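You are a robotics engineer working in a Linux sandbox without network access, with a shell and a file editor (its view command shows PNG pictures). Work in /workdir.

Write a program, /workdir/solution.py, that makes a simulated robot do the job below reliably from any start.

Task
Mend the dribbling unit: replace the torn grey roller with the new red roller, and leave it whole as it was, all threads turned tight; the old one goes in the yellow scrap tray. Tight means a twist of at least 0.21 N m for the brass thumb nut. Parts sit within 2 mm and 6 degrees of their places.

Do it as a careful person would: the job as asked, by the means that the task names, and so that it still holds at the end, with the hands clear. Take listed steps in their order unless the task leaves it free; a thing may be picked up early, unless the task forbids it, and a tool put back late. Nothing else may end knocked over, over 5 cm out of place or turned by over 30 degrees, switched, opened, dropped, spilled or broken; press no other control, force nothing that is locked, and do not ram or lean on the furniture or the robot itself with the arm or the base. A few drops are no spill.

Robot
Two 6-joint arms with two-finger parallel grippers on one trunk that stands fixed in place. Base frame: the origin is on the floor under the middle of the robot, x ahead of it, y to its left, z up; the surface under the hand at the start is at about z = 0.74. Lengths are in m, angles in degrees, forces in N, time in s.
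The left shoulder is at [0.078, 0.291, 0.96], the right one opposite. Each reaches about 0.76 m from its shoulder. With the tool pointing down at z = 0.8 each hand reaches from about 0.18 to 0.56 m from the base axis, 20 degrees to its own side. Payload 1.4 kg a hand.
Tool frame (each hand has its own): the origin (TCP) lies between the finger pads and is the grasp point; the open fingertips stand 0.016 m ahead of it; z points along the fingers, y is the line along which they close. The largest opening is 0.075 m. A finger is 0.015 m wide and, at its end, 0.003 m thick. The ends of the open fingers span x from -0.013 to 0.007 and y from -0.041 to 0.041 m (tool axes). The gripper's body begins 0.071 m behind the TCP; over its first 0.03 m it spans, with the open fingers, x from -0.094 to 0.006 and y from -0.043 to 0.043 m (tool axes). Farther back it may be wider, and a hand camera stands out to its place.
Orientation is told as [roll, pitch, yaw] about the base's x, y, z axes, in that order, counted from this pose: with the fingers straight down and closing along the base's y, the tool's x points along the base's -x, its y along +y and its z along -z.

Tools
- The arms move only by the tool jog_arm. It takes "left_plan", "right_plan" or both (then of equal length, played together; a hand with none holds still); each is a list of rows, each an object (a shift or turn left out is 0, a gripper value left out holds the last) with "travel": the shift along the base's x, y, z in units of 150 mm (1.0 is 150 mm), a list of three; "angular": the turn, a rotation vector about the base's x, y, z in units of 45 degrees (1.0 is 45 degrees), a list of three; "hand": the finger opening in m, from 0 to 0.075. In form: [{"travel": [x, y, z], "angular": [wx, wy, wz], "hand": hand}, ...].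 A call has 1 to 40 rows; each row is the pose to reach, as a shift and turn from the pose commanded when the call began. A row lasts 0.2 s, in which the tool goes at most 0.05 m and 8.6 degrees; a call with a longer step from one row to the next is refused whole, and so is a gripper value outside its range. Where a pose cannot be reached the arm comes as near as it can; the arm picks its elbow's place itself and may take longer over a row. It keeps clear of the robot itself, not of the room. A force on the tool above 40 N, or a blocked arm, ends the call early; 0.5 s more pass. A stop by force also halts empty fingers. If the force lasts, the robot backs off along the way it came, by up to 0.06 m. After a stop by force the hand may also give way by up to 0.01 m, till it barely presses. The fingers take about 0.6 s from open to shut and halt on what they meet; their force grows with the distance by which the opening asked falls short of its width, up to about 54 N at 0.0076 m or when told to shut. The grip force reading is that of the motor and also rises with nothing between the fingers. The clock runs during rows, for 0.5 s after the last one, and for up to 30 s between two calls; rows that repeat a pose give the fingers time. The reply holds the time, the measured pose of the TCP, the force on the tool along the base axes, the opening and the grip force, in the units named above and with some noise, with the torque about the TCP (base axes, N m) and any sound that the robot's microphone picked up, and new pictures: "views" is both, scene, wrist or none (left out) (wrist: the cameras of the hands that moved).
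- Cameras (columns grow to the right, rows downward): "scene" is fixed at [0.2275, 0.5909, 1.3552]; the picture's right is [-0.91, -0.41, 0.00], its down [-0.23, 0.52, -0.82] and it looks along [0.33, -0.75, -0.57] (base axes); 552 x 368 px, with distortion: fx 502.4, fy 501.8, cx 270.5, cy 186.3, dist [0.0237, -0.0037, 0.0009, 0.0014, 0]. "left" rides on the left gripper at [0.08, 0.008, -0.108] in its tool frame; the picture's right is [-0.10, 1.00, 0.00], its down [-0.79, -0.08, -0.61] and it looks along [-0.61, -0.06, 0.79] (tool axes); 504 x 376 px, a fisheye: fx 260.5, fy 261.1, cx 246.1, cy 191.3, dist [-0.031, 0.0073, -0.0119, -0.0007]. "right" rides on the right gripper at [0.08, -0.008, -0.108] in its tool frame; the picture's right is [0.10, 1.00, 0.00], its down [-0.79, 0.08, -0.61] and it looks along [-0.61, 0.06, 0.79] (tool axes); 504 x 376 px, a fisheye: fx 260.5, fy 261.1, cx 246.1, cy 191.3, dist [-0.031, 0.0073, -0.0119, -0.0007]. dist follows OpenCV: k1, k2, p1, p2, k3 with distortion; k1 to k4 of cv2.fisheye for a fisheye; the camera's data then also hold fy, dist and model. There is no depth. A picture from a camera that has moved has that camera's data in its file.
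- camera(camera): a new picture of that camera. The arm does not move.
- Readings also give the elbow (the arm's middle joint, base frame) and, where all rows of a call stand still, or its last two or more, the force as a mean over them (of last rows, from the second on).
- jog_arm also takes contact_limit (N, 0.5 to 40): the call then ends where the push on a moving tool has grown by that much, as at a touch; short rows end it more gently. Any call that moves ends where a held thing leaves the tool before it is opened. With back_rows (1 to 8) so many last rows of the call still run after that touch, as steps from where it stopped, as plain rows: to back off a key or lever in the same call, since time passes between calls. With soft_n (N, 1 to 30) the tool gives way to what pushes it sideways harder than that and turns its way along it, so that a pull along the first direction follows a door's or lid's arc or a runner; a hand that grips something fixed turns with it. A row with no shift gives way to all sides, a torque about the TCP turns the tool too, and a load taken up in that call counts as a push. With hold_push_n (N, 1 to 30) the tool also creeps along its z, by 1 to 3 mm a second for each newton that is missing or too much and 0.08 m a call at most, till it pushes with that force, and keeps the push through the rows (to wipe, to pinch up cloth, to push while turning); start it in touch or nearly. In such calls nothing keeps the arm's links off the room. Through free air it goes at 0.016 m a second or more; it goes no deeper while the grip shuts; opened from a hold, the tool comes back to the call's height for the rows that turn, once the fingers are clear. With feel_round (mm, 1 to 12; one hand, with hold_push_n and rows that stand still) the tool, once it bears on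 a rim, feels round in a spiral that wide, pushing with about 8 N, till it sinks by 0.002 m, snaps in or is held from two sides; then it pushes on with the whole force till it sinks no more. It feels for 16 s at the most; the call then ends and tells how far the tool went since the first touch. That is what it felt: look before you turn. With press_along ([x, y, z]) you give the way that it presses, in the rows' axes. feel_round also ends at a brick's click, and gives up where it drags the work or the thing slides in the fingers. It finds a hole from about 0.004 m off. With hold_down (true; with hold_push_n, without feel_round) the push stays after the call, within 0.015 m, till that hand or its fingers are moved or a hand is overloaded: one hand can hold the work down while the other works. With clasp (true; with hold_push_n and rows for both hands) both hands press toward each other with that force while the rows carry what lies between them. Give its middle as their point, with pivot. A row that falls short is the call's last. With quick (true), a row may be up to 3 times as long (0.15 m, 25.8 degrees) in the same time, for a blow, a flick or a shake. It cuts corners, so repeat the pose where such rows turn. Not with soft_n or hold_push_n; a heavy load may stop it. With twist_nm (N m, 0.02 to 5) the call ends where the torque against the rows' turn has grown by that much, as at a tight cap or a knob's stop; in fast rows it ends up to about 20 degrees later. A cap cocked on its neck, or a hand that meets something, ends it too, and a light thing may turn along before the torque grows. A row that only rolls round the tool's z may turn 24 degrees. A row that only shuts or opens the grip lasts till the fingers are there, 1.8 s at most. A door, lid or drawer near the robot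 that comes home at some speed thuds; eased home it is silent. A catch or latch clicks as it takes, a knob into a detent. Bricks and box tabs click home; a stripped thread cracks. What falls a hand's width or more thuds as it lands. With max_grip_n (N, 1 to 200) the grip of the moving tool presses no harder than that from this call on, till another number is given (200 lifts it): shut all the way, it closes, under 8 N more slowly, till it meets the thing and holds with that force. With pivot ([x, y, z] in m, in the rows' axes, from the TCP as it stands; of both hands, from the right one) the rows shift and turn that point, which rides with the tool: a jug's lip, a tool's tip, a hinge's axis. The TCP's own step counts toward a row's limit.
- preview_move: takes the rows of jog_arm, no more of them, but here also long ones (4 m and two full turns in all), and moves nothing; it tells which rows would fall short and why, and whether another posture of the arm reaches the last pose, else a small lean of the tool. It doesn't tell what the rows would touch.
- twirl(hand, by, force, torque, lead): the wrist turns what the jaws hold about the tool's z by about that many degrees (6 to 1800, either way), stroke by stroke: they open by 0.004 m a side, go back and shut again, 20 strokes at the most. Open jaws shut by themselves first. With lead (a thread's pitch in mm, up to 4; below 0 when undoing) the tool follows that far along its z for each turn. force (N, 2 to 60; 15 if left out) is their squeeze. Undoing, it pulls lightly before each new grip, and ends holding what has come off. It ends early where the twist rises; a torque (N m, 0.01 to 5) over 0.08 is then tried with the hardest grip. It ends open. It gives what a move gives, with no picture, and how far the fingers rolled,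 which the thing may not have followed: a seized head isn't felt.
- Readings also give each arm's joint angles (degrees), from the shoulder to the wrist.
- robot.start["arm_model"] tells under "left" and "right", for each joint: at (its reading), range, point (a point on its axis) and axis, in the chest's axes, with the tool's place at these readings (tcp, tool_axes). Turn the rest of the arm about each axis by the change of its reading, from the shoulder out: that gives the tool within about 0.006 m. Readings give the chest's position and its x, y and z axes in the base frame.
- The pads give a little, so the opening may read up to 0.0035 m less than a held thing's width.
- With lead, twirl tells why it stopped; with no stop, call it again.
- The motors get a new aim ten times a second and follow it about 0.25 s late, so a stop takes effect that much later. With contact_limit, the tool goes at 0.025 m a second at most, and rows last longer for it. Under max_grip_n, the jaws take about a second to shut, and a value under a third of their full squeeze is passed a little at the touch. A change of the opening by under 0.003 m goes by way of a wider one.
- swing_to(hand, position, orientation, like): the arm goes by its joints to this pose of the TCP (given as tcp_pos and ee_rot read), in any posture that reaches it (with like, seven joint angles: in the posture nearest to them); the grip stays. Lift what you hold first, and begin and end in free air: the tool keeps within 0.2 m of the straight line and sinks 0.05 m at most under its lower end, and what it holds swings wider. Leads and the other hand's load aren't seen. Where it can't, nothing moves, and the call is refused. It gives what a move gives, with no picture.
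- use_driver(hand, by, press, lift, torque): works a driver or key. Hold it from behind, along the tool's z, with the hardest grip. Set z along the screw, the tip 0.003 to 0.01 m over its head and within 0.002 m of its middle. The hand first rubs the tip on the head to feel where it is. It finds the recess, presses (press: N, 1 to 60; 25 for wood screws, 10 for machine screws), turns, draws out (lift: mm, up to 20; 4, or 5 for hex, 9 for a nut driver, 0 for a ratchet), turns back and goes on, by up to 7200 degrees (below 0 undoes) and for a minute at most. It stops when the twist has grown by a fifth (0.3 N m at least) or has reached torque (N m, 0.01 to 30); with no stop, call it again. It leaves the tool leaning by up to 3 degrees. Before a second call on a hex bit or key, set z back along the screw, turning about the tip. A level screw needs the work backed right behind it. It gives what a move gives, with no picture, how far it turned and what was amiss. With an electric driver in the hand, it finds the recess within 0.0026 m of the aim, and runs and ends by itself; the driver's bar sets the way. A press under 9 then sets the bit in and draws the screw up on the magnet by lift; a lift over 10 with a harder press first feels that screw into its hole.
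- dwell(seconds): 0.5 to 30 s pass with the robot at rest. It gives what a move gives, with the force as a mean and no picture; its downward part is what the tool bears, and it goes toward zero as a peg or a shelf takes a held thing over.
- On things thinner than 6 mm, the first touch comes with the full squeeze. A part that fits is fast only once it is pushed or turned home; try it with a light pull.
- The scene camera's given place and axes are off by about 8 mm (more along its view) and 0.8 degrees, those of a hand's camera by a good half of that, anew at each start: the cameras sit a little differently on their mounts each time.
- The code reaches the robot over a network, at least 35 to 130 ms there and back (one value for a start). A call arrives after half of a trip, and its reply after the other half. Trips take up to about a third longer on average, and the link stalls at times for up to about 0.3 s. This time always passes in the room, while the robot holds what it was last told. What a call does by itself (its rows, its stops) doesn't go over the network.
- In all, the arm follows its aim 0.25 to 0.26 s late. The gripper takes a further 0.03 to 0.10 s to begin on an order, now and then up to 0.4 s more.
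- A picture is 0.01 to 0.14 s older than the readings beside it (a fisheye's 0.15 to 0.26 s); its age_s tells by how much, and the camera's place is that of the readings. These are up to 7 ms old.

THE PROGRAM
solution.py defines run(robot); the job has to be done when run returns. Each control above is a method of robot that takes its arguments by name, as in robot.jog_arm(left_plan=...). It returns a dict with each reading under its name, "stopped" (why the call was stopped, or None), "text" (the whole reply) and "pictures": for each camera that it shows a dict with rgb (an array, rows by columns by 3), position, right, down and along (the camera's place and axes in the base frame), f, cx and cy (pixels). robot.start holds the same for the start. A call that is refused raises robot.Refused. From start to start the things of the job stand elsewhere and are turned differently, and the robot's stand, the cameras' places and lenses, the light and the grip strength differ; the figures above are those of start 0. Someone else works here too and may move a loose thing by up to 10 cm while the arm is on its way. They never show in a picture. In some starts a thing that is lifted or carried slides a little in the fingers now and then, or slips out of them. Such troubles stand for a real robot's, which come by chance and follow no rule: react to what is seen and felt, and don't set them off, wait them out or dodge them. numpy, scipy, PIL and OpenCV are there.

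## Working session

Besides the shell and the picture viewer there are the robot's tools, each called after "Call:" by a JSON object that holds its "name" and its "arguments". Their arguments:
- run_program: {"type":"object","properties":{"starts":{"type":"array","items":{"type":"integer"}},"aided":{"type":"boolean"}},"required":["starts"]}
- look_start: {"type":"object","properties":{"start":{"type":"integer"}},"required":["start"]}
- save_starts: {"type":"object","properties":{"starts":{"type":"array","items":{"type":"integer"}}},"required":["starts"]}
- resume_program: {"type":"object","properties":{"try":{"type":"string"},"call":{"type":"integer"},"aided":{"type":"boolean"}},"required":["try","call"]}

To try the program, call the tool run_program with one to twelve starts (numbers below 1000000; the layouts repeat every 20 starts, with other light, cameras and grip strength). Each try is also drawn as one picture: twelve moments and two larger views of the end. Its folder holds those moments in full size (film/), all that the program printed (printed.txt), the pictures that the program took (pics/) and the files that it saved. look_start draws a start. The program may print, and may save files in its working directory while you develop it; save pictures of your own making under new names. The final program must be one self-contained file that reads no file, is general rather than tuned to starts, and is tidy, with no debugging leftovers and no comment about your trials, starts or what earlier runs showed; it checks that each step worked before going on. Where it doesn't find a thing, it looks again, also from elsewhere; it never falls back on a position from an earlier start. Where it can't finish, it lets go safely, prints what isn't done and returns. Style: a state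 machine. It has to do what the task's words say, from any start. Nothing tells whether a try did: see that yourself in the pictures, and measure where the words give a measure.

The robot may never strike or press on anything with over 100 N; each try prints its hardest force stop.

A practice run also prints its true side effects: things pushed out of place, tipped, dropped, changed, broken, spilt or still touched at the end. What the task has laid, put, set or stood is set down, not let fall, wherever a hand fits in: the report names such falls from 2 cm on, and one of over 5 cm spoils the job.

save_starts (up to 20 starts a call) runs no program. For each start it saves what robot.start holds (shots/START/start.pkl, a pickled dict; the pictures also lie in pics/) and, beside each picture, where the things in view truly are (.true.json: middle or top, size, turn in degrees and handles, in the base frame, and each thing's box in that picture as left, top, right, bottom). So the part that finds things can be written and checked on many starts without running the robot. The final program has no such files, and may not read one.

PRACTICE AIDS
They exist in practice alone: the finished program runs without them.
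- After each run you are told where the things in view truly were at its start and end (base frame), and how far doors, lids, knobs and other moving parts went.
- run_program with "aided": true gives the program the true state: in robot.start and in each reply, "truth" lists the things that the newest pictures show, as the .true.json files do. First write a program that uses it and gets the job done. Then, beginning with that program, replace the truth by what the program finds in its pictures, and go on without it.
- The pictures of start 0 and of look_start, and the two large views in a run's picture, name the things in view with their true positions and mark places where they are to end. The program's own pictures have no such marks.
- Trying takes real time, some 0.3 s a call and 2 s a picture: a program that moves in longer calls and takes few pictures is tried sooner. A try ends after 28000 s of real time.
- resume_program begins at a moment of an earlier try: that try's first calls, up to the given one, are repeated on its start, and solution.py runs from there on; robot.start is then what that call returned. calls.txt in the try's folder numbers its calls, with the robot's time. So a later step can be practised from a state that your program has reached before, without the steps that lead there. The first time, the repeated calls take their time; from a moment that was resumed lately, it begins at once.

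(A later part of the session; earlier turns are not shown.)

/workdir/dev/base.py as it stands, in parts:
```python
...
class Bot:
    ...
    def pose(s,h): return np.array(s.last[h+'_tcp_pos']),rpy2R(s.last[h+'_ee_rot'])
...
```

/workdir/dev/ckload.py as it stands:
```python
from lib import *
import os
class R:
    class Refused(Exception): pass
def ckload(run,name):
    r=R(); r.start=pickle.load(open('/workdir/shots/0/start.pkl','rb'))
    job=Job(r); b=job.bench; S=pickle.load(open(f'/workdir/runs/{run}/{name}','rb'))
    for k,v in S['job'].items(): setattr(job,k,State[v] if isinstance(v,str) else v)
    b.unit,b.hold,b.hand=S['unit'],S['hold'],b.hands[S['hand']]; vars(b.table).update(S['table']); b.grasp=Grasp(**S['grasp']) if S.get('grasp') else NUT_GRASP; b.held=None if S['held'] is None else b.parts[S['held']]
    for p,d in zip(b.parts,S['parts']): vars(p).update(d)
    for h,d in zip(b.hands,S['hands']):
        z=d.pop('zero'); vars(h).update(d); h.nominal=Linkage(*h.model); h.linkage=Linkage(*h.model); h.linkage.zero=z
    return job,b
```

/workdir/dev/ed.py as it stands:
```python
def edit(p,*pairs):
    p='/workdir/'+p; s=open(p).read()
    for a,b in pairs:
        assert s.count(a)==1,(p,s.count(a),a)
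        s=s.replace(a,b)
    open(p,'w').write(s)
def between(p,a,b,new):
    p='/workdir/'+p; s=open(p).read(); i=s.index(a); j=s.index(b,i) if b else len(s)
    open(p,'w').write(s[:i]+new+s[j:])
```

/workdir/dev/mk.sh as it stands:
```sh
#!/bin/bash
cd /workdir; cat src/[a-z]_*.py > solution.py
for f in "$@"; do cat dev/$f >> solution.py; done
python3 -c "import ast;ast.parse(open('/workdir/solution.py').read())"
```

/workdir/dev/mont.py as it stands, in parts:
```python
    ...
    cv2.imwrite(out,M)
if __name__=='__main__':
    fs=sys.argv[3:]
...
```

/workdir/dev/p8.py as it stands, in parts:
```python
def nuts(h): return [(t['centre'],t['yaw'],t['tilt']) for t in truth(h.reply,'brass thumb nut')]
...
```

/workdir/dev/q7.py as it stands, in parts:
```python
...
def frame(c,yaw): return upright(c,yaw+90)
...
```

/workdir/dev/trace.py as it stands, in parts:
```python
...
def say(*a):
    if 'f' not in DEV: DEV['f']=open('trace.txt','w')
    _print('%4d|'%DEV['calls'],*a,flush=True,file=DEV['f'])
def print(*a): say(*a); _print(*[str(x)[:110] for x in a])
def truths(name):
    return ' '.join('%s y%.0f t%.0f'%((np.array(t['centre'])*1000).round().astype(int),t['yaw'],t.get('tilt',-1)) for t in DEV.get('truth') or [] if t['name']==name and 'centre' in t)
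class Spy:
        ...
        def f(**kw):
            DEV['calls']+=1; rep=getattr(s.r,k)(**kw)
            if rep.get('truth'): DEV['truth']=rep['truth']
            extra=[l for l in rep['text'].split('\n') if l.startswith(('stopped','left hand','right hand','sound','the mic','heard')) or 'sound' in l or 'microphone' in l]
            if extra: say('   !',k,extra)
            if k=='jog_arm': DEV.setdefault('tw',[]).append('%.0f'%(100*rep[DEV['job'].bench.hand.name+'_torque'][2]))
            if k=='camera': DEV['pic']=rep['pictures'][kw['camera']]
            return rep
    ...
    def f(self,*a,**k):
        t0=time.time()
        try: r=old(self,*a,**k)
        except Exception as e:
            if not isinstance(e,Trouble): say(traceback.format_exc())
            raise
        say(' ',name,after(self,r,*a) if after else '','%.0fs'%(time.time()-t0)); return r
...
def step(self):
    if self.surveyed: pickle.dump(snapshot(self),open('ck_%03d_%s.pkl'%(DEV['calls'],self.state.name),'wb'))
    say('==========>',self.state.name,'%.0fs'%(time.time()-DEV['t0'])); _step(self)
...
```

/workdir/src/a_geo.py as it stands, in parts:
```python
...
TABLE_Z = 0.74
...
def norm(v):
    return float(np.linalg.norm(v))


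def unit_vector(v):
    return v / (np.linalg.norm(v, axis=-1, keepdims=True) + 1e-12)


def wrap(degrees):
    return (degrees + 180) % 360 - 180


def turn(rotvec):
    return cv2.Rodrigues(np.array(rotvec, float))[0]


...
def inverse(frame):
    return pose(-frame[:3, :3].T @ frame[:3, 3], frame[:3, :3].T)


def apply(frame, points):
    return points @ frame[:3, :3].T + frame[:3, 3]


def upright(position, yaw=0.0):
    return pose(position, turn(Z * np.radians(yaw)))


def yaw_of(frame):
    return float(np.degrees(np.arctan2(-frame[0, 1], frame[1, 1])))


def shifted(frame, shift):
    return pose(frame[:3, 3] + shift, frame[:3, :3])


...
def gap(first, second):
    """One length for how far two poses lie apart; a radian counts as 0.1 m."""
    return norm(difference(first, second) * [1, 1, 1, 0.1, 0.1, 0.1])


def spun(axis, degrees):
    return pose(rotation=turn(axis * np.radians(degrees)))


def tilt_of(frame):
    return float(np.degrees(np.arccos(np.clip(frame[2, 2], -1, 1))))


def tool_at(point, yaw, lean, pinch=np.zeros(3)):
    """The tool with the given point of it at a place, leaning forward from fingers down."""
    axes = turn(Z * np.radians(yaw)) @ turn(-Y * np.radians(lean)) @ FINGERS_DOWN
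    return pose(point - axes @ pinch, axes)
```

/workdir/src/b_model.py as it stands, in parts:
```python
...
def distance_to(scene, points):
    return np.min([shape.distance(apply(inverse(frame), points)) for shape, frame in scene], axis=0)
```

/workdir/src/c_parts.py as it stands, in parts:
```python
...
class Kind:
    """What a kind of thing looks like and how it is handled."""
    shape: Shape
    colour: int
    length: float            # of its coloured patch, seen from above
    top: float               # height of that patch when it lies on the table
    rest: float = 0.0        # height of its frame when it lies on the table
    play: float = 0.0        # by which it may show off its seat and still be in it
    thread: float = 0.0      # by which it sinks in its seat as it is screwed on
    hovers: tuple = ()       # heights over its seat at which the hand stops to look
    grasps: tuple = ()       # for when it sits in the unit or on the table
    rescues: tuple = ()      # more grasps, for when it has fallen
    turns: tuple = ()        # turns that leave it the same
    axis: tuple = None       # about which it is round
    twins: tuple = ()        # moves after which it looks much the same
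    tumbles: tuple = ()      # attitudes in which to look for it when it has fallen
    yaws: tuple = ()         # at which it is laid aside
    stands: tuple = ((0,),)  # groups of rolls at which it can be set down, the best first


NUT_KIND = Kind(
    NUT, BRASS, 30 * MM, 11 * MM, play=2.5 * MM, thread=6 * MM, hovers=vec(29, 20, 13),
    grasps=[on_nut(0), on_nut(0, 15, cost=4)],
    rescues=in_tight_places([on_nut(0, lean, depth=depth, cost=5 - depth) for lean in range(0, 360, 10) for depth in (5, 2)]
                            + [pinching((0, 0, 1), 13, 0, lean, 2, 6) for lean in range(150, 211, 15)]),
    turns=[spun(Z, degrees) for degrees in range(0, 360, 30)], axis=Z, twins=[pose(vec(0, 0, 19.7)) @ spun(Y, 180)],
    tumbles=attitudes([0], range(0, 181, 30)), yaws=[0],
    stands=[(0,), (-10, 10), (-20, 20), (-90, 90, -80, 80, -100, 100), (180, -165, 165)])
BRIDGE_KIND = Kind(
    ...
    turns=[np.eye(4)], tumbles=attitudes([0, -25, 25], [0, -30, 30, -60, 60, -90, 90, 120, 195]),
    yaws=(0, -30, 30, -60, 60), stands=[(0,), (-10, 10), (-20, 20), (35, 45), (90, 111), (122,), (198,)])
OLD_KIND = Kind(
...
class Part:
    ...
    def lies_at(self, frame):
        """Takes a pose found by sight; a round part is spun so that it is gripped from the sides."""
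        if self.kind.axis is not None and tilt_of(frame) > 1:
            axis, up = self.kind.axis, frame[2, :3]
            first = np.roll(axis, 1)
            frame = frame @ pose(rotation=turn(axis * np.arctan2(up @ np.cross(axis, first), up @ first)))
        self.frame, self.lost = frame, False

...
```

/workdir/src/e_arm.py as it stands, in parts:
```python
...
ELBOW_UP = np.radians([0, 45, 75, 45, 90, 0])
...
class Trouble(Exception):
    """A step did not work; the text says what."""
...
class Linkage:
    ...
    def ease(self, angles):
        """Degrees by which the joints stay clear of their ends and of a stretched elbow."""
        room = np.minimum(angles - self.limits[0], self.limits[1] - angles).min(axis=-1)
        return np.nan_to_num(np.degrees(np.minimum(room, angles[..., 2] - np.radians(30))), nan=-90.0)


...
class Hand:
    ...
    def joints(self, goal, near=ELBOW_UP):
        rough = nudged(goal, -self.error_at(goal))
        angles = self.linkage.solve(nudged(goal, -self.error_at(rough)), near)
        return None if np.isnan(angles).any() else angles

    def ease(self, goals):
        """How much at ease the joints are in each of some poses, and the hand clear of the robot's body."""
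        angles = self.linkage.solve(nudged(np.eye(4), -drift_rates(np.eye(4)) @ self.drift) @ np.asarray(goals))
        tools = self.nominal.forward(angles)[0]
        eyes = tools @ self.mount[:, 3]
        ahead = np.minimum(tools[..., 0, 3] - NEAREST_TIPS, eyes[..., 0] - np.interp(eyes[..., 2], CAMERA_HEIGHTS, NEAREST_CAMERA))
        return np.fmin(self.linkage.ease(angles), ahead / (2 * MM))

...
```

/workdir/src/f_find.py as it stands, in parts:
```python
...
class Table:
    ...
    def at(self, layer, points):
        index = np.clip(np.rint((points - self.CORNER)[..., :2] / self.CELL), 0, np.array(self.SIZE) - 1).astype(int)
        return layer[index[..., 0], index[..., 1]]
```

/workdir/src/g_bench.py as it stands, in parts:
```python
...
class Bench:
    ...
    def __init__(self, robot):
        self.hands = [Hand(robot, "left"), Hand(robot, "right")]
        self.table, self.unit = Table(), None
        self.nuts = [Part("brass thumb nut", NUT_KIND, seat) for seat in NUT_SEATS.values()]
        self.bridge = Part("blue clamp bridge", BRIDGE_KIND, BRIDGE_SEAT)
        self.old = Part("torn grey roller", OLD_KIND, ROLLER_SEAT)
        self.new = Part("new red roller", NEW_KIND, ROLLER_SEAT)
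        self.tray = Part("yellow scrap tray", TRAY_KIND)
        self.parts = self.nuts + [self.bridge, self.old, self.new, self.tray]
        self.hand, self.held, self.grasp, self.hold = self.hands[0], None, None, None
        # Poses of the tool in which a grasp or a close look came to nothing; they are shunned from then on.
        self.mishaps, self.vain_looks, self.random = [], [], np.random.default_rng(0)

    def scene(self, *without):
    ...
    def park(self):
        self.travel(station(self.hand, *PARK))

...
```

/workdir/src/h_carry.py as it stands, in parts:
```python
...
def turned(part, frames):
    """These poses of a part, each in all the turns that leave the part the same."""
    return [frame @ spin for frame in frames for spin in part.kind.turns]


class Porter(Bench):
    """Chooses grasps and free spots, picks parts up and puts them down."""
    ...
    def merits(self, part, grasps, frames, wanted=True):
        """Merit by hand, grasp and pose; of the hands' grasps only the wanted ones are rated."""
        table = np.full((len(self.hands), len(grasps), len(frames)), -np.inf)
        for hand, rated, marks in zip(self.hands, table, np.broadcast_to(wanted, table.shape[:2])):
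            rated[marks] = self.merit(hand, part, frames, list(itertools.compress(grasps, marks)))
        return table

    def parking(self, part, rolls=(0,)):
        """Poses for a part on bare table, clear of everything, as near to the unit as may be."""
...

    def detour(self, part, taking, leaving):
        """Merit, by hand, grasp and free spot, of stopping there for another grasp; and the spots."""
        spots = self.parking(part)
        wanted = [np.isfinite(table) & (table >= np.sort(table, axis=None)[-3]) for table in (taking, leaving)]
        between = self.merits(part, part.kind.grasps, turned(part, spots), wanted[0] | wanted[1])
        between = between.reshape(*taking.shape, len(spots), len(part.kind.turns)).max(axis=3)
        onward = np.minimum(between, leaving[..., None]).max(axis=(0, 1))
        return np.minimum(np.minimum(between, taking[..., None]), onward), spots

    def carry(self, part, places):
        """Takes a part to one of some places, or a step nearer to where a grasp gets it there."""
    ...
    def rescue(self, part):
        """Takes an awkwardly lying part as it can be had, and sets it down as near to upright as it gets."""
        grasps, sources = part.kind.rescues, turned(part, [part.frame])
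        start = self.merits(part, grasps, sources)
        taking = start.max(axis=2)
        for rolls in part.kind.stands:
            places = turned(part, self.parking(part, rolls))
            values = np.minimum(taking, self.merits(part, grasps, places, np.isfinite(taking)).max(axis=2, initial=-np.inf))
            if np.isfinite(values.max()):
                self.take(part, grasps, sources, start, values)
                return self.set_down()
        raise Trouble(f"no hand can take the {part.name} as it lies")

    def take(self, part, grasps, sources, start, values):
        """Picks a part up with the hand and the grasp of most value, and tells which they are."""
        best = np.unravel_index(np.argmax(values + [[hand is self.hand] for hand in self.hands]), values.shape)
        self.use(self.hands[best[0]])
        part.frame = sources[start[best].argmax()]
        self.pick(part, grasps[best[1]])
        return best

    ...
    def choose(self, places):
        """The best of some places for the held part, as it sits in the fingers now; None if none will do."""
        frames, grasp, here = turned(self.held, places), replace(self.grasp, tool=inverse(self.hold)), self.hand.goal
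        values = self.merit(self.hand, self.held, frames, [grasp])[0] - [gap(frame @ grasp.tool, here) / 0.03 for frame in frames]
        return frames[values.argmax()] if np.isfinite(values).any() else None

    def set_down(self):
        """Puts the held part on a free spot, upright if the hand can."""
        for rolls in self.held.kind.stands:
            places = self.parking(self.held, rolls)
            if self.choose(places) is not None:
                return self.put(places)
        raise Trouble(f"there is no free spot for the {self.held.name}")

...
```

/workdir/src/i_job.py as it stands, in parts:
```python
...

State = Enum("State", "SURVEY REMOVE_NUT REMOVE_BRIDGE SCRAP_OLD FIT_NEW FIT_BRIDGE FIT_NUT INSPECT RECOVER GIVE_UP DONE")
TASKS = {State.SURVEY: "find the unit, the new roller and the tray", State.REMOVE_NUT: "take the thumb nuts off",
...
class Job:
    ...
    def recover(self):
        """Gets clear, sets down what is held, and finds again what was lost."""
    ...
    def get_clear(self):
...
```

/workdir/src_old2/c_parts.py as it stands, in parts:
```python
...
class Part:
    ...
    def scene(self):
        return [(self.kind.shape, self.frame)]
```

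```bash
cd /workdir; export OMP_NUM_THREADS=1 OPENBLAS_NUM_THREADS=1; python3 - <<'E'
import sys; sys.path.insert(0,'/workdir/dev')
from ed import *
edit('src/h_carry.py',('''    def detour(self, part, taking, leaving):
''','''    def stands(self, part):
        """Groups of free poses for a part, the best first; tilted, it lies best where a hand can come at its top."""
        yield self.parking(part)
        for rolls in part.kind.rolls:
            places = self.parking(part, rolls)
            if places:
                tools = [tool_at(place[:3, 3], np.degrees(np.arctan2(-place[1, 2], -place[0, 2])), 46) for place in places]
                handy = np.max([hand.ease(tools) for hand in self.hands], axis=0) > 10
                yield list(itertools.compress(places, handy))
                yield list(itertools.compress(places, ~handy))

    def detour(self, part, taking, leaving):
'''),('''        for rolls in part.kind.stands:
            places = turned(part, self.parking(part, rolls))
            values = np.minimum(taking, self.merits(part, grasps, places, np.isfinite(taking)).max(axis=2, initial=-np.inf))
''','''        for places in self.stands(part):
            leaving = self.merits(part, grasps, turned(part, places), np.isfinite(taking))
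            values = np.minimum(taking, leaving.max(axis=2, initial=-np.inf))
'''),('''        for rolls in self.held.kind.stands:
            places = self.parking(self.held, rolls)
''','''        for places in self.stands(self.held):
'''))
edit('src/c_parts.py',('''    stands: tuple = ((0,),)  # groups of rolls at which it can be set down, the best first
''','''    rolls: tuple = ()        # at which it can be set down if not upright, in groups, the best first
'''),('stands=[(0,), (-10, 10), (-20, 20), (-90','rolls=[(-10, 10), (-20, 20), (-90'),('stands=[(0,), (-10, 10), (-20, 20), (35','rolls=[(-10, 10), (-20, 20), (35'))
E
cat > dev/resc.py <<'E'
import sys,time; sys.path.insert(0,'/workdir/dev')
from ckload import *
cv2.setNumThreads(1)
LOG=[]
def pick(s,part,g):
    s.held,s.grasp,s.hold=part,g,inverse(g.tool)@spun(Z,g.askew); part.seated=False
    T=part.frame@g.tool; s.hand.target=s.hand.angles=s.hand.joints(T); LOG.append('%s%.0f/%.0f'%(s.hand.name[0],yaw_of(T),np.degrees(np.arcsin(T[2,0]))))
    if s.hand.target is None: s.hand.target=s.hand.angles=ELBOW_UP; LOG.append('NOJ')
def rest(part,T):
    t=tilt_of(T); ax=unit_vector(np.cross(Z,T[:3,2]))
    goal=0 if t<25 else t
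    if part.kind is NUT_KIND and t>25: goal=96 if t<130 else 180
    T=pose(T[:3,3],turn(ax*np.radians(goal-t))@T[:3,:3]) if abs(goal-t)>0.01 else T
    return shifted(T,Z*(TABLE_Z-apply(T,part.kind.shape.points)[:,2].min()))
def put(s,places):
    part=s.held; place=s.choose(places)
    if place is None: raise Trouble('put')
    s.held=None; part.seated=norm((s.unit@part.seat-place)[:3,3])<0.01
    T=place@inverse(s.hold); LOG[-1]+='>%.0f/%.0f t%.0f'%(yaw_of(T),np.degrees(np.arcsin(T[2,0])),tilt_of(place))
    part.lies_at(place if part.seated else rest(part,place))
Porter.pick=pick; Porter.put=put; Porter.use=lambda s,h:setattr(s,'hand',h)
def trial(run,ck,idx,frame=None,roll=None,rng=None):
    job,b=ckload(run,ck); part=b.parts[idx]; LOG.clear(); t0=time.time()
    while frame is None:
        T=upright(np.r_[b.unit[:2,3]+rng.uniform([-0.24,-0.2],[0.12,0.25]),0],rng.uniform(0,360))@spun(Y,roll); T=rest(part,T)
        P=apply(T,part.kind.shape.points)
        if distance_to(b.scene(part),P).min()>0.012 and b.table.at(b.table.height,P).max()==0: frame=T
    part.lies_at(frame); part.seated=False; f=part.frame; res='LOOP'
    for k in range(6):
        try: b.carry(part,[shifted(b.unit@part.seat,Z*part.kind.thread)])
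        except Trouble as t: res='FAIL '+str(t)[:30]; break
        if part.seated: res='ok'; break
    print(run[-3:],part.name[:5],'(%.0f %.0f) t%.0f top%.0f'%(*f[:2,3]*1000,tilt_of(f),np.degrees(np.arctan2(f[1,2],f[0,2]))),res,len(LOG),' '.join(LOG) if res!='ok' or len(sys.argv)>4 else '','%.0fs'%(time.time()-t0),flush=True)
if __name__=='__main__':
    rng=np.random.default_rng(int(sys.argv[1])); what=sys.argv[2]
    if what=='516':
        for ck in ('ck_393_FIT_NUT.pkl','ck_369_FIT_NUT.pkl'): trial('043_start516',ck,0,ckload('043_start516',ck)[1].nuts[0].frame)
    else:
      for n in range(int(sys.argv[3])):
        run=os.path.basename(rng.choice(sorted(glob.glob('/workdir/runs/04[23]_*'))))
        ck=os.path.basename(sorted(glob.glob(f'/workdir/runs/{run}/ck_*_%s.pkl'%('FIT_NUT' if what=='nut' else 'FIT_BRIDGE')))[0])
        trial(run,ck,0 if what=='nut' else 2,None,rng.choice([96,180] if what=='nut' else [40,90,111,122,198,-90]),rng)
E
(timeout 570 python3 dev/resc.py 1 516 1 v > /tmp/c1.txt 2>&1; timeout 350 python3 dev/resc.py 3 nut 9 v >> /tmp/c1.txt 2>&1) &  timeout 570 python3 dev/resc.py 2 nut 20 v > /tmp/c2.txt 2>&1; cat /tmp/c1.txt /tmp/c2.txt
```

```text
516 brass (388 -14) t97 top-29 ok 3 r-29/-13>60/-10 t100 l-120/-46>-120/30 t20 l-120/-30>-59/-30 t0 48s
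516 brass (306 -69) t178 top-92 ok 3 l-152/29>-120/-50 t100 l-120/36>-120/-50 t10 l-120/-30>-59/-30 t0 12s
519 brass (351 263) t96 top-150 ok 2 l30/-46>-120/30 t20 l-90/-30>-85/-30 t0 5s
500 brass (404 64) t96 top58 ok 2 l-122/-46>-120/30 t20 l-120/-30>-61/-30 t0 6s
516 brass (295 24) t180 top-174 ok 3 l-144/30>-120/-50 t100 l-120/36>-120/-50 t10 l-120/-30>-59/-30 t0 13s
510 brass (475 79) t96 top-16 ok 3 l-16/-4>-60/-10 t90 r120/-46>120/30 t20 r120/-30>92/-30 t0 23s
518 brass (489 162) t96 top105 ok 2 l105/36>-120/-50 t10 l-90/-30>-59/-30 t0 5s
622 brass (594 -19) t96 top113 ok 2 l-67/-46>-120/30 t20 l-120/-30>-62/-30 t0 6s
501 brass (307 214) t180 top135 ok 3 l-75/30>-90/-50 t100 l-90/36>-90/-50 t10 l-90/-30>-62/-30 t0 9s
506 brass (535 -149) t96 top-61 ok 3 r-61/6>-60/10 t100 r-60/36>60/-50 t10 r60/-30>64/-30 t0 30s
620 brass (302 164) t180 top105 ok 3 l-105/30>-90/-50 t100 r90/-46>-60/30 t20 r120/-30>59/-30 t0 13s
620 brass (357 216) t96 top33 ok 2 l33/36>-60/-50 t10 l-60/-30>-61/-30 t0 2s
508 brass (555 -21) t180 top20 ok 3 l20/-50>60/30 t100 l-120/36>-90/-50 t10 l-90/-30>-63/-30 t0 12s
513 brass (403 -66) t96 top125 ok 2 r125/36>90/-50 t10 r90/-30>63/-30 t0 6s
513 brass (583 198) t180 top115 ok 3 l-65/-50>-120/30 t100 l-120/-46>-120/30 t20 l-120/-30>-57/-30 t0 13s
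621 brass (335 -13) t180 top-42 ok 3 l48/30>-60/-50 t100 r-60/26>60/-50 t20 l-90/-30>-61/-30 t0 13s
512 brass (404 348) t180 top-139 ok 3 l101/30>-90/-50 t100 l-90/36>-90/-50 t10 l-90/-30>-92/-30 t0 10s
501 brass (310 212) t180 top164 ok 3 l14/30>-60/-50 t100 r-60/36>60/-50 t10 l-120/-30>-62/-30 t0 10s
506 brass (346 -170) t180 top65 ok 3 r95/30>90/-50 t100 l-90/-46>60/30 t20 r60/-30>64/-30 t0 14s
518 brass (296 -142) t180 top-60 ok 3 r120/30>90/-50 t100 l-90/-46>-120/30 t20 l30/-30>-59/-30 t0 14s
509 brass (419 -91) t96 top-62 ok 2 r-62/36>60/-50 t10 l-90/-30>-56/-30 t0 3s
512 brass (360 -31) t96 top140 ok 2 r140/36>90/-50 t10 l-90/-30>-92/-30 t0 5s
623 brass (323 48) t96 top109 ok 2 l-71/-46>-120/30 t20 l-120/-30>-61/-30 t0 6s
506 brass (378 162) t180 top-14 ok 3 l76/30>-60/-50 t100 r120/-46>120/30 t20 r120/-30>94/-30 t0 14s
506 brass (350 6) t96 top-83 ok 2 r97/-46>120/30 t20 r120/-30>94/-30 t0 8s
516 brass (321 54) t96 top-119 ok 2 l-119/36>-120/-50 t10 l-120/-30>-59/-30 t0 4s
623 brass (560 207) t180 top19 ok 3 l109/30>-120/-50 t100 l-120/36>-120/-50 t10 l-120/-30>-61/-30 t0 9s
518 brass (546 220) t180 top-163 ok 3 l-13/-50>-120/30 t100 l-120/-46>-120/30 t20 l30/-30>-59/-30 t0 12s
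514 brass (390 287) t180 top-142 ok 3 l-112/30>-120/-50 t100 l-120/36>-120/-50 t10 l-120/-30>-62/-30 t0 10s
501 brass (401 -57) t180 top1 ok 3 l-149/30>-90/-50 t100 r90/-46>-60/30 t20 l-60/-30>-62/-30 t0 13s
500 brass (415 217) t180 top42 ok 3 l102/30>-120/-50 t100 l-120/36>-120/-50 t10 l-120/-30>-61/-30 t0 10s
```

```bash
cd /workdir; export OMP_NUM_THREADS=1 OPENBLAS_NUM_THREADS=1; timeout 570 python3 dev/resc.py 3 bridge 30 > /tmp/c1.txt 2>&1 &  timeout 570 python3 dev/resc.py 4 bridge 30 > /tmp/c2.txt 2>&1; wait; cat /tmp/c1.txt /tmp/c2.txt | sed 's/blue //' | awk '/ok/{printf "%s %s ok%s | ",$4,$5,$7; next}{print "\n" $0}'; cat dev/x_nut.py | head -40
```

```text
t40 top-150 ok2 | t40 top-149 ok2 | t111 top-122 ok3 | t90 top-73 ok3 | t162 top-81 ok3 | t122 top-89 ok2 | t122 top77 ok2 | t90 top-3 ok3 | t90 top13 ok3 | t162 top10 ok3 | t90 top-175 ok2 | t111 top-167 ok2 | t90 top-117 ok2 | 
621  (635 138) t162 top-177 LOOP 6 l3/-32>-30/-32 t162 l-30/8>-30/8 t162 l-30/8>-30/8 t162 l-30/8>-30/8 t162 l-30/8>-30/8 t162 l-30/8>-30/8 t162 132s
t40 top-83 ok1 | t162 top129 ok4 | t122 top49 ok3 | t40 top-35 ok1 | t90 top141 ok2 | t90 top-94 ok2 | t111 top71 ok2 | t122 top180 ok2 | t122 top-15 ok3 | t122 top-34 ok2 | t122 top-101 ok3 | t90 top-74 ok2 | t40 top-146 ok1 | t162 top-127 ok3 | t90 top-153 ok2 | t111 top42 ok2 | t90 top16 ok2 | 
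508  (627 -26) t90 top39 FAIL no hand can take the blue clam 0  9s
t162 top97 ok4 | t90 top-42 ok2 | t111 top26 ok2 | t162 top-7 ok3 | t40 top-110 ok2 | t90 top-179 ok2 | t90 top125 ok2 | t111 top-60 ok3 | t111 top101 ok2 | t111 top7 ok2 | t162 top91 ok3 | t162 top-87 ok3 | t90 top140 ok2 | t122 top50 ok2 | t162 top106 ok3 | t111 top-66 ok2 | t90 top150 ok2 | t122 top162 ok2 | t162 top93 ok3 | t122 top70 ok3 | 
515  (541 342) t90 top22 FAIL no hand can take the blue clam 0  9s
t162 top-154 ok5 | t111 top-8 ok2 | t111 top1 ok3 | t162 top127 ok3 | t111 top119 ok2 | t162 top6 ok3 | t40 top-65 ok2 | 
RESUME='/workdir/runs/023_start4/ck_117_REMOVE_NUT.pkl'
def main(job):
    b=job.bench; nut=[n for n in b.nuts if not n.seated][0]; sy=np.sign(nut.seat[1,3])
    drop_test(job,nut,lambda:[shifted(b.unit@nut.seat,Z*0.006)],[at(8,47*sy,80),at(22,60*sy,80),at(-5,25*sy,90),at(-35,30*sy,90),at(26,48*sy,80),at(-55,50*sy,90),at(10,20*sy,90)])
```

```bash
cd /workdir; export OMP_NUM_THREADS=1 OPENBLAS_NUM_THREADS=1; python3 - <<'E'
import sys; sys.path.insert(0,'/workdir/dev')
from ed import *
edit('src/h_carry.py',('''        """Groups of free poses for a part, the best first; tilted, it lies best where a hand can come at its top."""
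''','''        """Groups of free poses for a part, the best first; rolled over, it lies best where a hand can roll it back."""
'''),('''            places = self.parking(part, rolls)
            if places:
                tools = [tool_at(place[:3, 3], np.degrees(np.arctan2(-place[1, 2], -place[0, 2])), 46) for place in places]
''','''            places = [place for place in self.parking(part, rolls) if all(gap(place, other) > 0.06 for other in self.sprawls)]
            if places:
                tools = [tool_at(place[:3, 3], yaw_of(place) + 180, 46) for place in places]
'''),('''        taking = start.max(axis=2)
        for places in self.stands(part):
''','''        taking, self.sprawls = start.max(axis=2), self.sprawls + sources
        for places in self.stands(part):
'''))
edit('src/g_bench.py',('''        # Poses of the tool in which a grasp or a close look came to nothing; they are shunned from then on.
        self.mishaps, self.vain_looks, self.random = [], [], np.random.default_rng(0)
''','''        # Poses to shun: of the tool where a grasp or a close look came to nothing, of a part where it lay awkwardly.
        self.mishaps, self.vain_looks, self.sprawls = [], [], []
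        self.random = np.random.default_rng(0)
'''))
edit('src/c_parts.py',('rolls=[(-10, 10), (-20, 20), (-90, 90, -80, 80, -100, 100), (180, -165, 165)]','rolls=[(10,), (20,), (80, 90, 100), (165, 180)]'))
E
grep -n "rolls" src/c_parts.py; (timeout 570 python3 dev/resc.py 3 bridge 30 > /tmp/c1.txt 2>&1;  timeout 200 python3 dev/resc.py 5 nut 20 >> /tmp/c1.txt 2>&1 ) &  (timeout 570 python3 dev/resc.py 4 bridge 30 > /tmp/c2.txt 2>&1; timeout 200 python3 dev/resc.py 6 nut 20 >> /tmp/c2.txt 2>&1); wait; cat /tmp/c1.txt /tmp/c2.txt | awk '/ ok /{n[$2" "$5" ok"$8]++; next}{print $0} END{for(k in n) print k, n[k]}' | sort
```

```text
120:def attitudes(pitches, rolls):
121:    return [spun(Z, yaw) @ spun(X, pitch) @ spun(Y, roll) for yaw in range(0, 360, 20) for pitch in pitches for roll in rolls]
142:    rolls: tuple = ()        # at which it can be set down if not upright, in groups, the best first
152:    rolls=[(10,), (20,), (80, 90, 100), (165, 180)])
162:    yaws=(0, -30, 30, -60, 60), rolls=[(-10, 10), (-20, 20), (35, 45), (90, 111), (122,), (198,)])
508 blue  (627 -26) t90 top39 FAIL no hand can take the blue clam 0  9s
513 brass (618 -66) t96 top-64 FAIL no hand can take the brass thu 0  1s
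515 blue  (541 342) t90 top22 FAIL no hand can take the blue clam 0  9s
516 brass (591 98) t96 top86 FAIL no hand can take the brass thu 0  1s
blue t111 ok2 9
blue t111 ok3 3
blue t122 ok2 6
blue t122 ok3 4
blue t162 ok3 10
blue t162 ok4 3
blue t162 ok5 1
blue t40 ok1 3
blue t40 ok2 4
blue t90 ok2 12
blue t90 ok3 3
brass t180 ok3 18
brass t180 ok4 2
brass t96 ok2 6
brass t96 ok3 12
```

```bash
cd /workdir; cat > dev/x_flip.py <<'E'

def place_at(b,part,places):
    grasps,sources=part.kind.rescues,turned(part,[part.frame])
    start=b.merits(part,grasps,sources); taking=start.max(axis=2)
    values=np.minimum(taking,b.merits(part,grasps,turned(part,places),np.isfinite(taking)).max(axis=2,initial=-np.inf))
    if not np.isfinite(values.max()): return False
    b.take(part,grasps,sources,start,values); b.put(places); return True
def main(job):
    b=job.bench; job.step(); job.step()
    rng=np.random.default_rng(int(b.hand.robot.start['pictures']['scene']['rgb'].astype(int).sum()))
    nut=[n for n in b.nuts if not n.seated][0]
    for rolls in ((80,),(80,90,180),(80,)):
        try:
            for roll in rolls:
                places=b.parking(nut,(roll,)); places=[places[i] for i in rng.permutation(len(places))]
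                if roll==90: places=[p for p in places if abs(wrap(yaw_of(p)-180))<95]
                if not any(place_at(b,nut,places[k:k+3]) for k in range(0,len(places),3)): say('#### SKIP',roll)
        except Trouble as t: say('#### SETUP TROUBLE',t); job.troubles[job.task]=1; job.recover()
        say('######## SCENARIO',rolls,'(%.0f %.0f) t%.0f top%.0f'%(*nut.frame[:2,3]*1000,tilt_of(nut.frame),np.degrees(np.arctan2(nut.frame[1,2],nut.frame[0,2]))),truths(nut.name)); trouble=False; b.sprawls=[]
        for k in range(8):
            try:
                if trouble: job.troubles[job.task]=1; trouble=False; job.recover()
                if tilt_of(nut.frame)<10: break
                b.carry(nut,b.parking(nut)); say('#### STEP t%.0f'%tilt_of(nut.frame),truths(nut.name))
            except Trouble as t: say('#### TROUBLE',t); trouble=True
        say('######## RESULT',k,truths(nut.name))
    job.get_clear(); b.park()
E
dev/mk.sh trace.py x_flip.py
```

```text
(no output)
```

Call:
{"name": "run_program", "arguments": {"starts": [516,101,106,112], "aided": true}}

```text
start 516: the program crashed; ended at 395 s after 188 calls; force stops 0; side effects: none; picture: runs/044_start516/film.png
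truly, at the start (base frame, m): new red roller middle [0.365, 0.205, 0.753], turned -29.0 degrees; blue clamp bridge middle [0.491, 0.05, 0.797], turned -90.0 degrees; brass thumb nut middle [0.507, 0.102, 0.803], turned -90.0 degrees; brass thumb nut middle [0.507, -0.002, 0.803], turned -90.0 degrees; torn grey roller middle [0.476, 0.05, 0.778], turned -90.0 degrees; yellow scrap tray top [0.5, -0.21, 0.744], turned -90.0 degrees; sponge middle [0.24, 0.27, 0.756]; yellow scrap tray middle [0.5, -0.21, 0.757], turned -90.0 degrees; orange ball middle [0.49, 0.4, 0.765], turned -90.0 degrees
truly, at the end (base frame, m): new red roller middle [0.365, 0.205, 0.753], turned -29.0 degrees; blue clamp bridge middle [0.491, 0.05, 0.797], turned -90.0 degrees; brass thumb nut middle [0.507, 0.102, 0.803], turned -90.0 degrees; brass thumb nut middle [0.394, 0.106, 0.747], turned -121.0 degrees; torn grey roller middle [0.476, 0.05, 0.778], turned -90.0 degrees; yellow scrap tray top [0.5, -0.21, 0.744], turned -90.0 degrees; sponge middle [0.24, 0.27, 0.756]; orange ball middle [0.49, 0.4, 0.765], turned -90.0 degrees; yellow scrap tray middle [0.5, -0.21, 0.757], turned -90.0 degrees; leaflet middle [0.77, 0.086, 0.873], turned -90.0 degrees
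Traceback (most recent call last):
  File "solution.py", line 2034, in run
    try: globals().get('main',Job.run)(job)
         ~~~~~~~~~~~~~~~~~~~~~~~~~~~~~^^^^^
  File "solution.py", line 2054, in main
    if not any(place_at(b,nut,places[k:k+3]) for k in range(0,len(places),3)): say('#### SKIP',roll)
           ~~~^^^^^^^^^^^^^^^^^^^^^^^^^^^^^^^^^^^^^^^^^^^^^^^^^^^^^^^^^^^^^^^
  File "solution.py", line 2054, in <genexpr>
    if not any(place_at(b,nut,places[k:k+3]) for k in range(0,len(places),3)): say('#### SKIP',roll)
               ~~~~~~~~^^^^^^^^^^^^^^^^^^^^^
  File "solution.py", line 2044, in place_at
    b.take(part,grasps,sources,start,values); b.put(places); return True
    ~~~~~~^^^^^^^^^^^^^^^^^^^^^^^^^^^^^^^^^^
  File "solution.py", line 1483, in take
    self.pick(part, grasps[best[1]])
    ~~~~~~~~~^^^^^^^^^^^^^^^^^^^^^^^
  File "solution.py", line 1489, in pick
    self.travel(shifted(part.frame @ grasp.tool, way * HOVER), grasp.opening)
    ~~~~~~~~~~~^^^^^^^^^^^^^^^^^^^^^^^^^^^^^^^^^^^^^^^^^^^^^^^^^^^^^^^^^^^^^^
  File "solution.py", line 1984, in f
    try: r=old(self,*a,**k)
           ~~~^^^^^^^^^^^^^
  File "solution.py", line 1177, in travel
    return hand.play([row for leg in legs for row in leg + leg[-1:]], opening)
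           ~~~~~~~~~^^^^^^^^^^^^^^^^^^^^^^^^^^^^^^^^^^^^^^^^^^^^^^^^^^^^^^^^^^
  File "solution.py", line 869, in play
    self.note(self.robot.jog_arm(**{f"{self.name}_plan": plan}, **options))
              ~~~~~~~~~~~~~~~~~~^^^^^^^^^^^^^^^^^^^^^^^^^^^^^^^^^^^^^^^^^^
  File "solution.py", line 1951, in f
    DEV['calls']+=1; rep=getattr(s.r,k)(**kw)
                         ~~~~~~~~~~~~~~^^^^^^
Refused: row 3 steps farther than a row can; nothing moved

start 101: the program ran to its end; ended at 503 s after 266 calls; force stops 0; side effects: none; picture: runs/044_start101/film.png
truly, at the start (base frame, m): new red roller middle [0.426, 0.097, 0.753], turned 125.0 degrees; blue clamp bridge middle [0.541, 0.1, 0.797], turned -90.0 degrees; brass thumb nut middle [0.557, 0.152, 0.803], turned -90.0 degrees; brass thumb nut middle [0.557, 0.048, 0.803], turned -90.0 degrees; torn grey roller middle [0.526, 0.1, 0.778], turned -90.0 degrees; yellow scrap tray top [0.55, -0.16, 0.744], turned -90.0 degrees; sponge middle [0.29, 0.32, 0.756]; yellow scrap tray middle [0.55, -0.16, 0.757], turned -90.0 degrees; orange ball middle [0.54, 0.45, 0.765], turned -90.0 degrees
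truly, at the end (base frame, m): new red roller middle [0.426, 0.097, 0.753], turned 125.0 degrees; blue clamp bridge middle [0.541, 0.1, 0.797], turned -90.0 degrees; brass thumb nut middle [0.557, 0.152, 0.803], turned -90.0 degrees; brass thumb nut middle [0.438, -0.007, 0.747], turned 122.0 degrees; torn grey roller middle [0.526, 0.1, 0.778], turned -90.0 degrees; yellow scrap tray top [0.55, -0.16, 0.744], turned -90.0 degrees; sponge middle [0.29, 0.32, 0.756]; orange ball middle [0.54, 0.45, 0.765], turned -90.0 degrees; yellow scrap tray middle [0.55, -0.16, 0.757], turned -90.0 degrees

start 106: the program ran to its end; ended at 500 s after 260 calls; force stops 0; side effects: none; picture: runs/044_start106/film.png
truly, at the start (base frame, m): new red roller middle [0.413, 0.152, 0.753], turned 95.0 degrees; blue clamp bridge middle [0.491, -0.05, 0.797], turned -90.0 degrees; brass thumb nut middle [0.507, 0.002, 0.803], turned -90.0 degrees; brass thumb nut middle [0.507, -0.102, 0.803], turned -90.0 degrees; torn grey roller middle [0.476, -0.05, 0.778], turned -90.0 degrees; yellow scrap tray top [0.5, -0.31, 0.744], turned -90.0 degrees; sponge middle [0.24, 0.17, 0.756]; orange ball middle [0.49, 0.3, 0.765], turned -90.0 degrees; yellow scrap tray middle [0.5, -0.31, 0.757], turned -90.0 degrees
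truly, at the end (base frame, m): new red roller middle [0.413, 0.152, 0.753], turned 95.0 degrees; blue clamp bridge middle [0.491, -0.05, 0.797], turned -90.0 degrees; brass thumb nut middle [0.507, 0.002, 0.803], turned -90.0 degrees; brass thumb nut middle [0.397, -0.103, 0.747], turned 135.0 degrees; torn grey roller middle [0.476, -0.05, 0.778], turned -90.0 degrees; yellow scrap tray top [0.5, -0.31, 0.744], turned -90.0 degrees; sponge middle [0.24, 0.17, 0.756]; orange ball middle [0.49, 0.3, 0.765], turned -90.0 degrees; yellow scrap tray middle [0.5, -0.31, 0.757], turned -90.0 degrees

start 112: the program ran to its end; ended at 493 s after 257 calls; force stops 0; side effects: none; picture: runs/044_start112/film.png
truly, at the start (base frame, m): new red roller middle [0.385, 0.119, 0.753], turned -59.0 degrees; blue clamp bridge middle [0.491, 0.15, 0.797], turned -90.0 degrees; brass thumb nut middle [0.507, 0.202, 0.803], turned -90.0 degrees; brass thumb nut middle [0.507, 0.098, 0.803], turned -90.0 degrees; torn grey roller middle [0.476, 0.15, 0.778], turned -90.0 degrees; yellow scrap tray top [0.5, -0.11, 0.744], turned -90.0 degrees; sponge middle [0.24, 0.37, 0.756]; yellow scrap tray middle [0.5, -0.11, 0.757], turned -90.0 degrees; orange ball middle [0.49, 0.5, 0.765], turned -90.0 degrees
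truly, at the end (base frame, m): new red roller middle [0.385, 0.119, 0.753], turned -59.0 degrees; blue clamp bridge middle [0.491, 0.15, 0.797], turned -90.0 degrees; brass thumb nut middle [0.507, 0.202, 0.803], turned -90.0 degrees; brass thumb nut middle [0.332, 0.106, 0.747], turned -102.0 degrees; torn grey roller middle [0.476, 0.15, 0.778], turned -90.0 degrees; yellow scrap tray top [0.5, -0.11, 0.744], turned -90.0 degrees; sponge middle [0.24, 0.37, 0.756]; orange ball middle [0.49, 0.5, 0.765], turned -90.0 degrees; yellow scrap tray middle [0.5, -0.11, 0.757], turned -90.0 degrees; oil can middle [0.64, -0.35, 0.833], turned 60.0 degrees
```

```bash
cd /workdir; for s in 516 101 106 112; do echo "== $s"; grep "####" runs/044_start$s/trace.txt | sed 's/\[5[05]7 [ 0-9-]* 803\] y-90 t0//' | cut -c1-140; done; grep -v "refit\|learn\|merits" runs/044_start516/trace.txt | awk -F'|' '$1>=170 && $1<=190' | cut -c1-160 | tail -16
```

```text
== 516
 120| #### SETUP TROUBLE the brass thumb nut is no longer where it was seen
 130| ######## SCENARIO (80,) (390 -13) t1 top-83  [386 -10 747] y109 t0
 130| ######## RESULT 0  [386 -10 747] y109 t0
 177| #### SETUP TROUBLE the brass thumb nut is not where it was put
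 187| ######## SCENARIO (80, 90, 180) (397 104) t1 top145  [394 106 747] y-121 t0
 187| ######## RESULT 0  [394 106 747] y-121 t0
== 101
 150| ######## SCENARIO (80,) (433 -4) t80 top-151  [429  -8 753] y-59 t90
 173| #### STEP t1  [434 186 747] y-70 t0
 173| ######## RESULT 1  [434 186 747] y-70 t0
 207| #### SETUP TROUBLE the fingers do not hold the brass thumb nut
 217| ######## SCENARIO (80, 90, 180) (448 -5) t1 top65  [454  -3 747] y116 t0
 217| ######## RESULT 0  [454  -3 747] y116 t0
 240| ######## SCENARIO (80,) (434 -11) t81 top89  [440   0 753] y-179 t90
 263| #### STEP t0  [438  -7 747] y122 t0
 263| ######## RESULT 1  [438  -7 747] y122 t0
== 106
 140| ######## SCENARIO (80,) (412 -41) t77 top-149  [380 -41 753] y116 t90
 164| #### STEP t2  [386 -39 747] y137 t0
 164| ######## RESULT 1  [386 -39 747] y137 t0
 210| #### SKIP 180
 210| ######## SCENARIO (80, 90, 180) (423 -109) t90 top-118  [ 392 -109  753] y148 t90
 233| #### TROUBLE the brass thumb nut is not where it was put
 243| ######## RESULT 1  [ 397 -103  747] y135 t0
 247| #### SETUP TROUBLE the brass thumb nut is no longer where it was seen
 257| ######## SCENARIO (80,) (425 -109) t1 top-90  [ 397 -103  747] y135 t0
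 257| ######## RESULT 0  [ 397 -103  747] y135 t0
== 112
 128| #### SETUP TROUBLE stopped in row 5 (left hand): the held thing left the tool; the commanded pose is now the measured one
 138| ######## SCENARIO (80,) (349 47) t0 top43  [356  46 747] y88 t0
 138| ######## RESULT 0  [356  46 747] y88 t0
 184| #### SKIP 180
 184| ######## SCENARIO (80, 90, 180) (323 104) t89 top-120  [325  95 753] y-29 t90
 207| #### STEP t0  [327  97 747] y-37 t0
 207| ######## RESULT 1  [327  97 747] y-37 t0
 231| ######## SCENARIO (80,) (326 103) t88 top-59  [336  94 753] y-146 t90
 254| #### STEP t0  [332 106 747] y-102 t0
 254| ######## RESULT 1  [332 106 747] y-102 t0
 172|   press l (378 116 762.1 y-29 t23) lag [-2.9 2.8 -11.9] o26.9 F[-2.0 0.1 0.8] Tz0.03 4s
 173|   lower [3.4 0.2][507 102 803] y-90 t0 [376 116 756] y-121 t92 5s
 177| #### SETUP TROUBLE the brass thumb nut is not where it was put
 182|   travel l (403 101 850.4 y-109 t22) lag [-0.4 0.5 0.4] o75.0 F[-3.0 1.7 0.6] Tz0.00 3s
 185|   travel l (403 100 849.3 y-48 t22) lag [0.2 -0.5 -0.7] o75.0 F[-0.9 -0.5 -1.1] Tz0.01 2s
 187|   identify 0.59 (397 104 739.9 y20 t1)
 187|   examine True [402.9 100.1 740.0] (397 104 739.9 y20 t1) [507 102 803] y-90 t0 [394 106 747] y-121 t0 17s
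 187| ######## SCENARIO (80, 90, 180) (397 104) t1 top145 [507 102 803] y-90 t0 [394 106 747] y-121 t0
 187| ######## RESULT 0 [507 102 803] y-90 t0 [394 106 747] y-121 t0
 188| Traceback (most recent call last):
 188| maxrss MB 217 cpu 50.915010051
```

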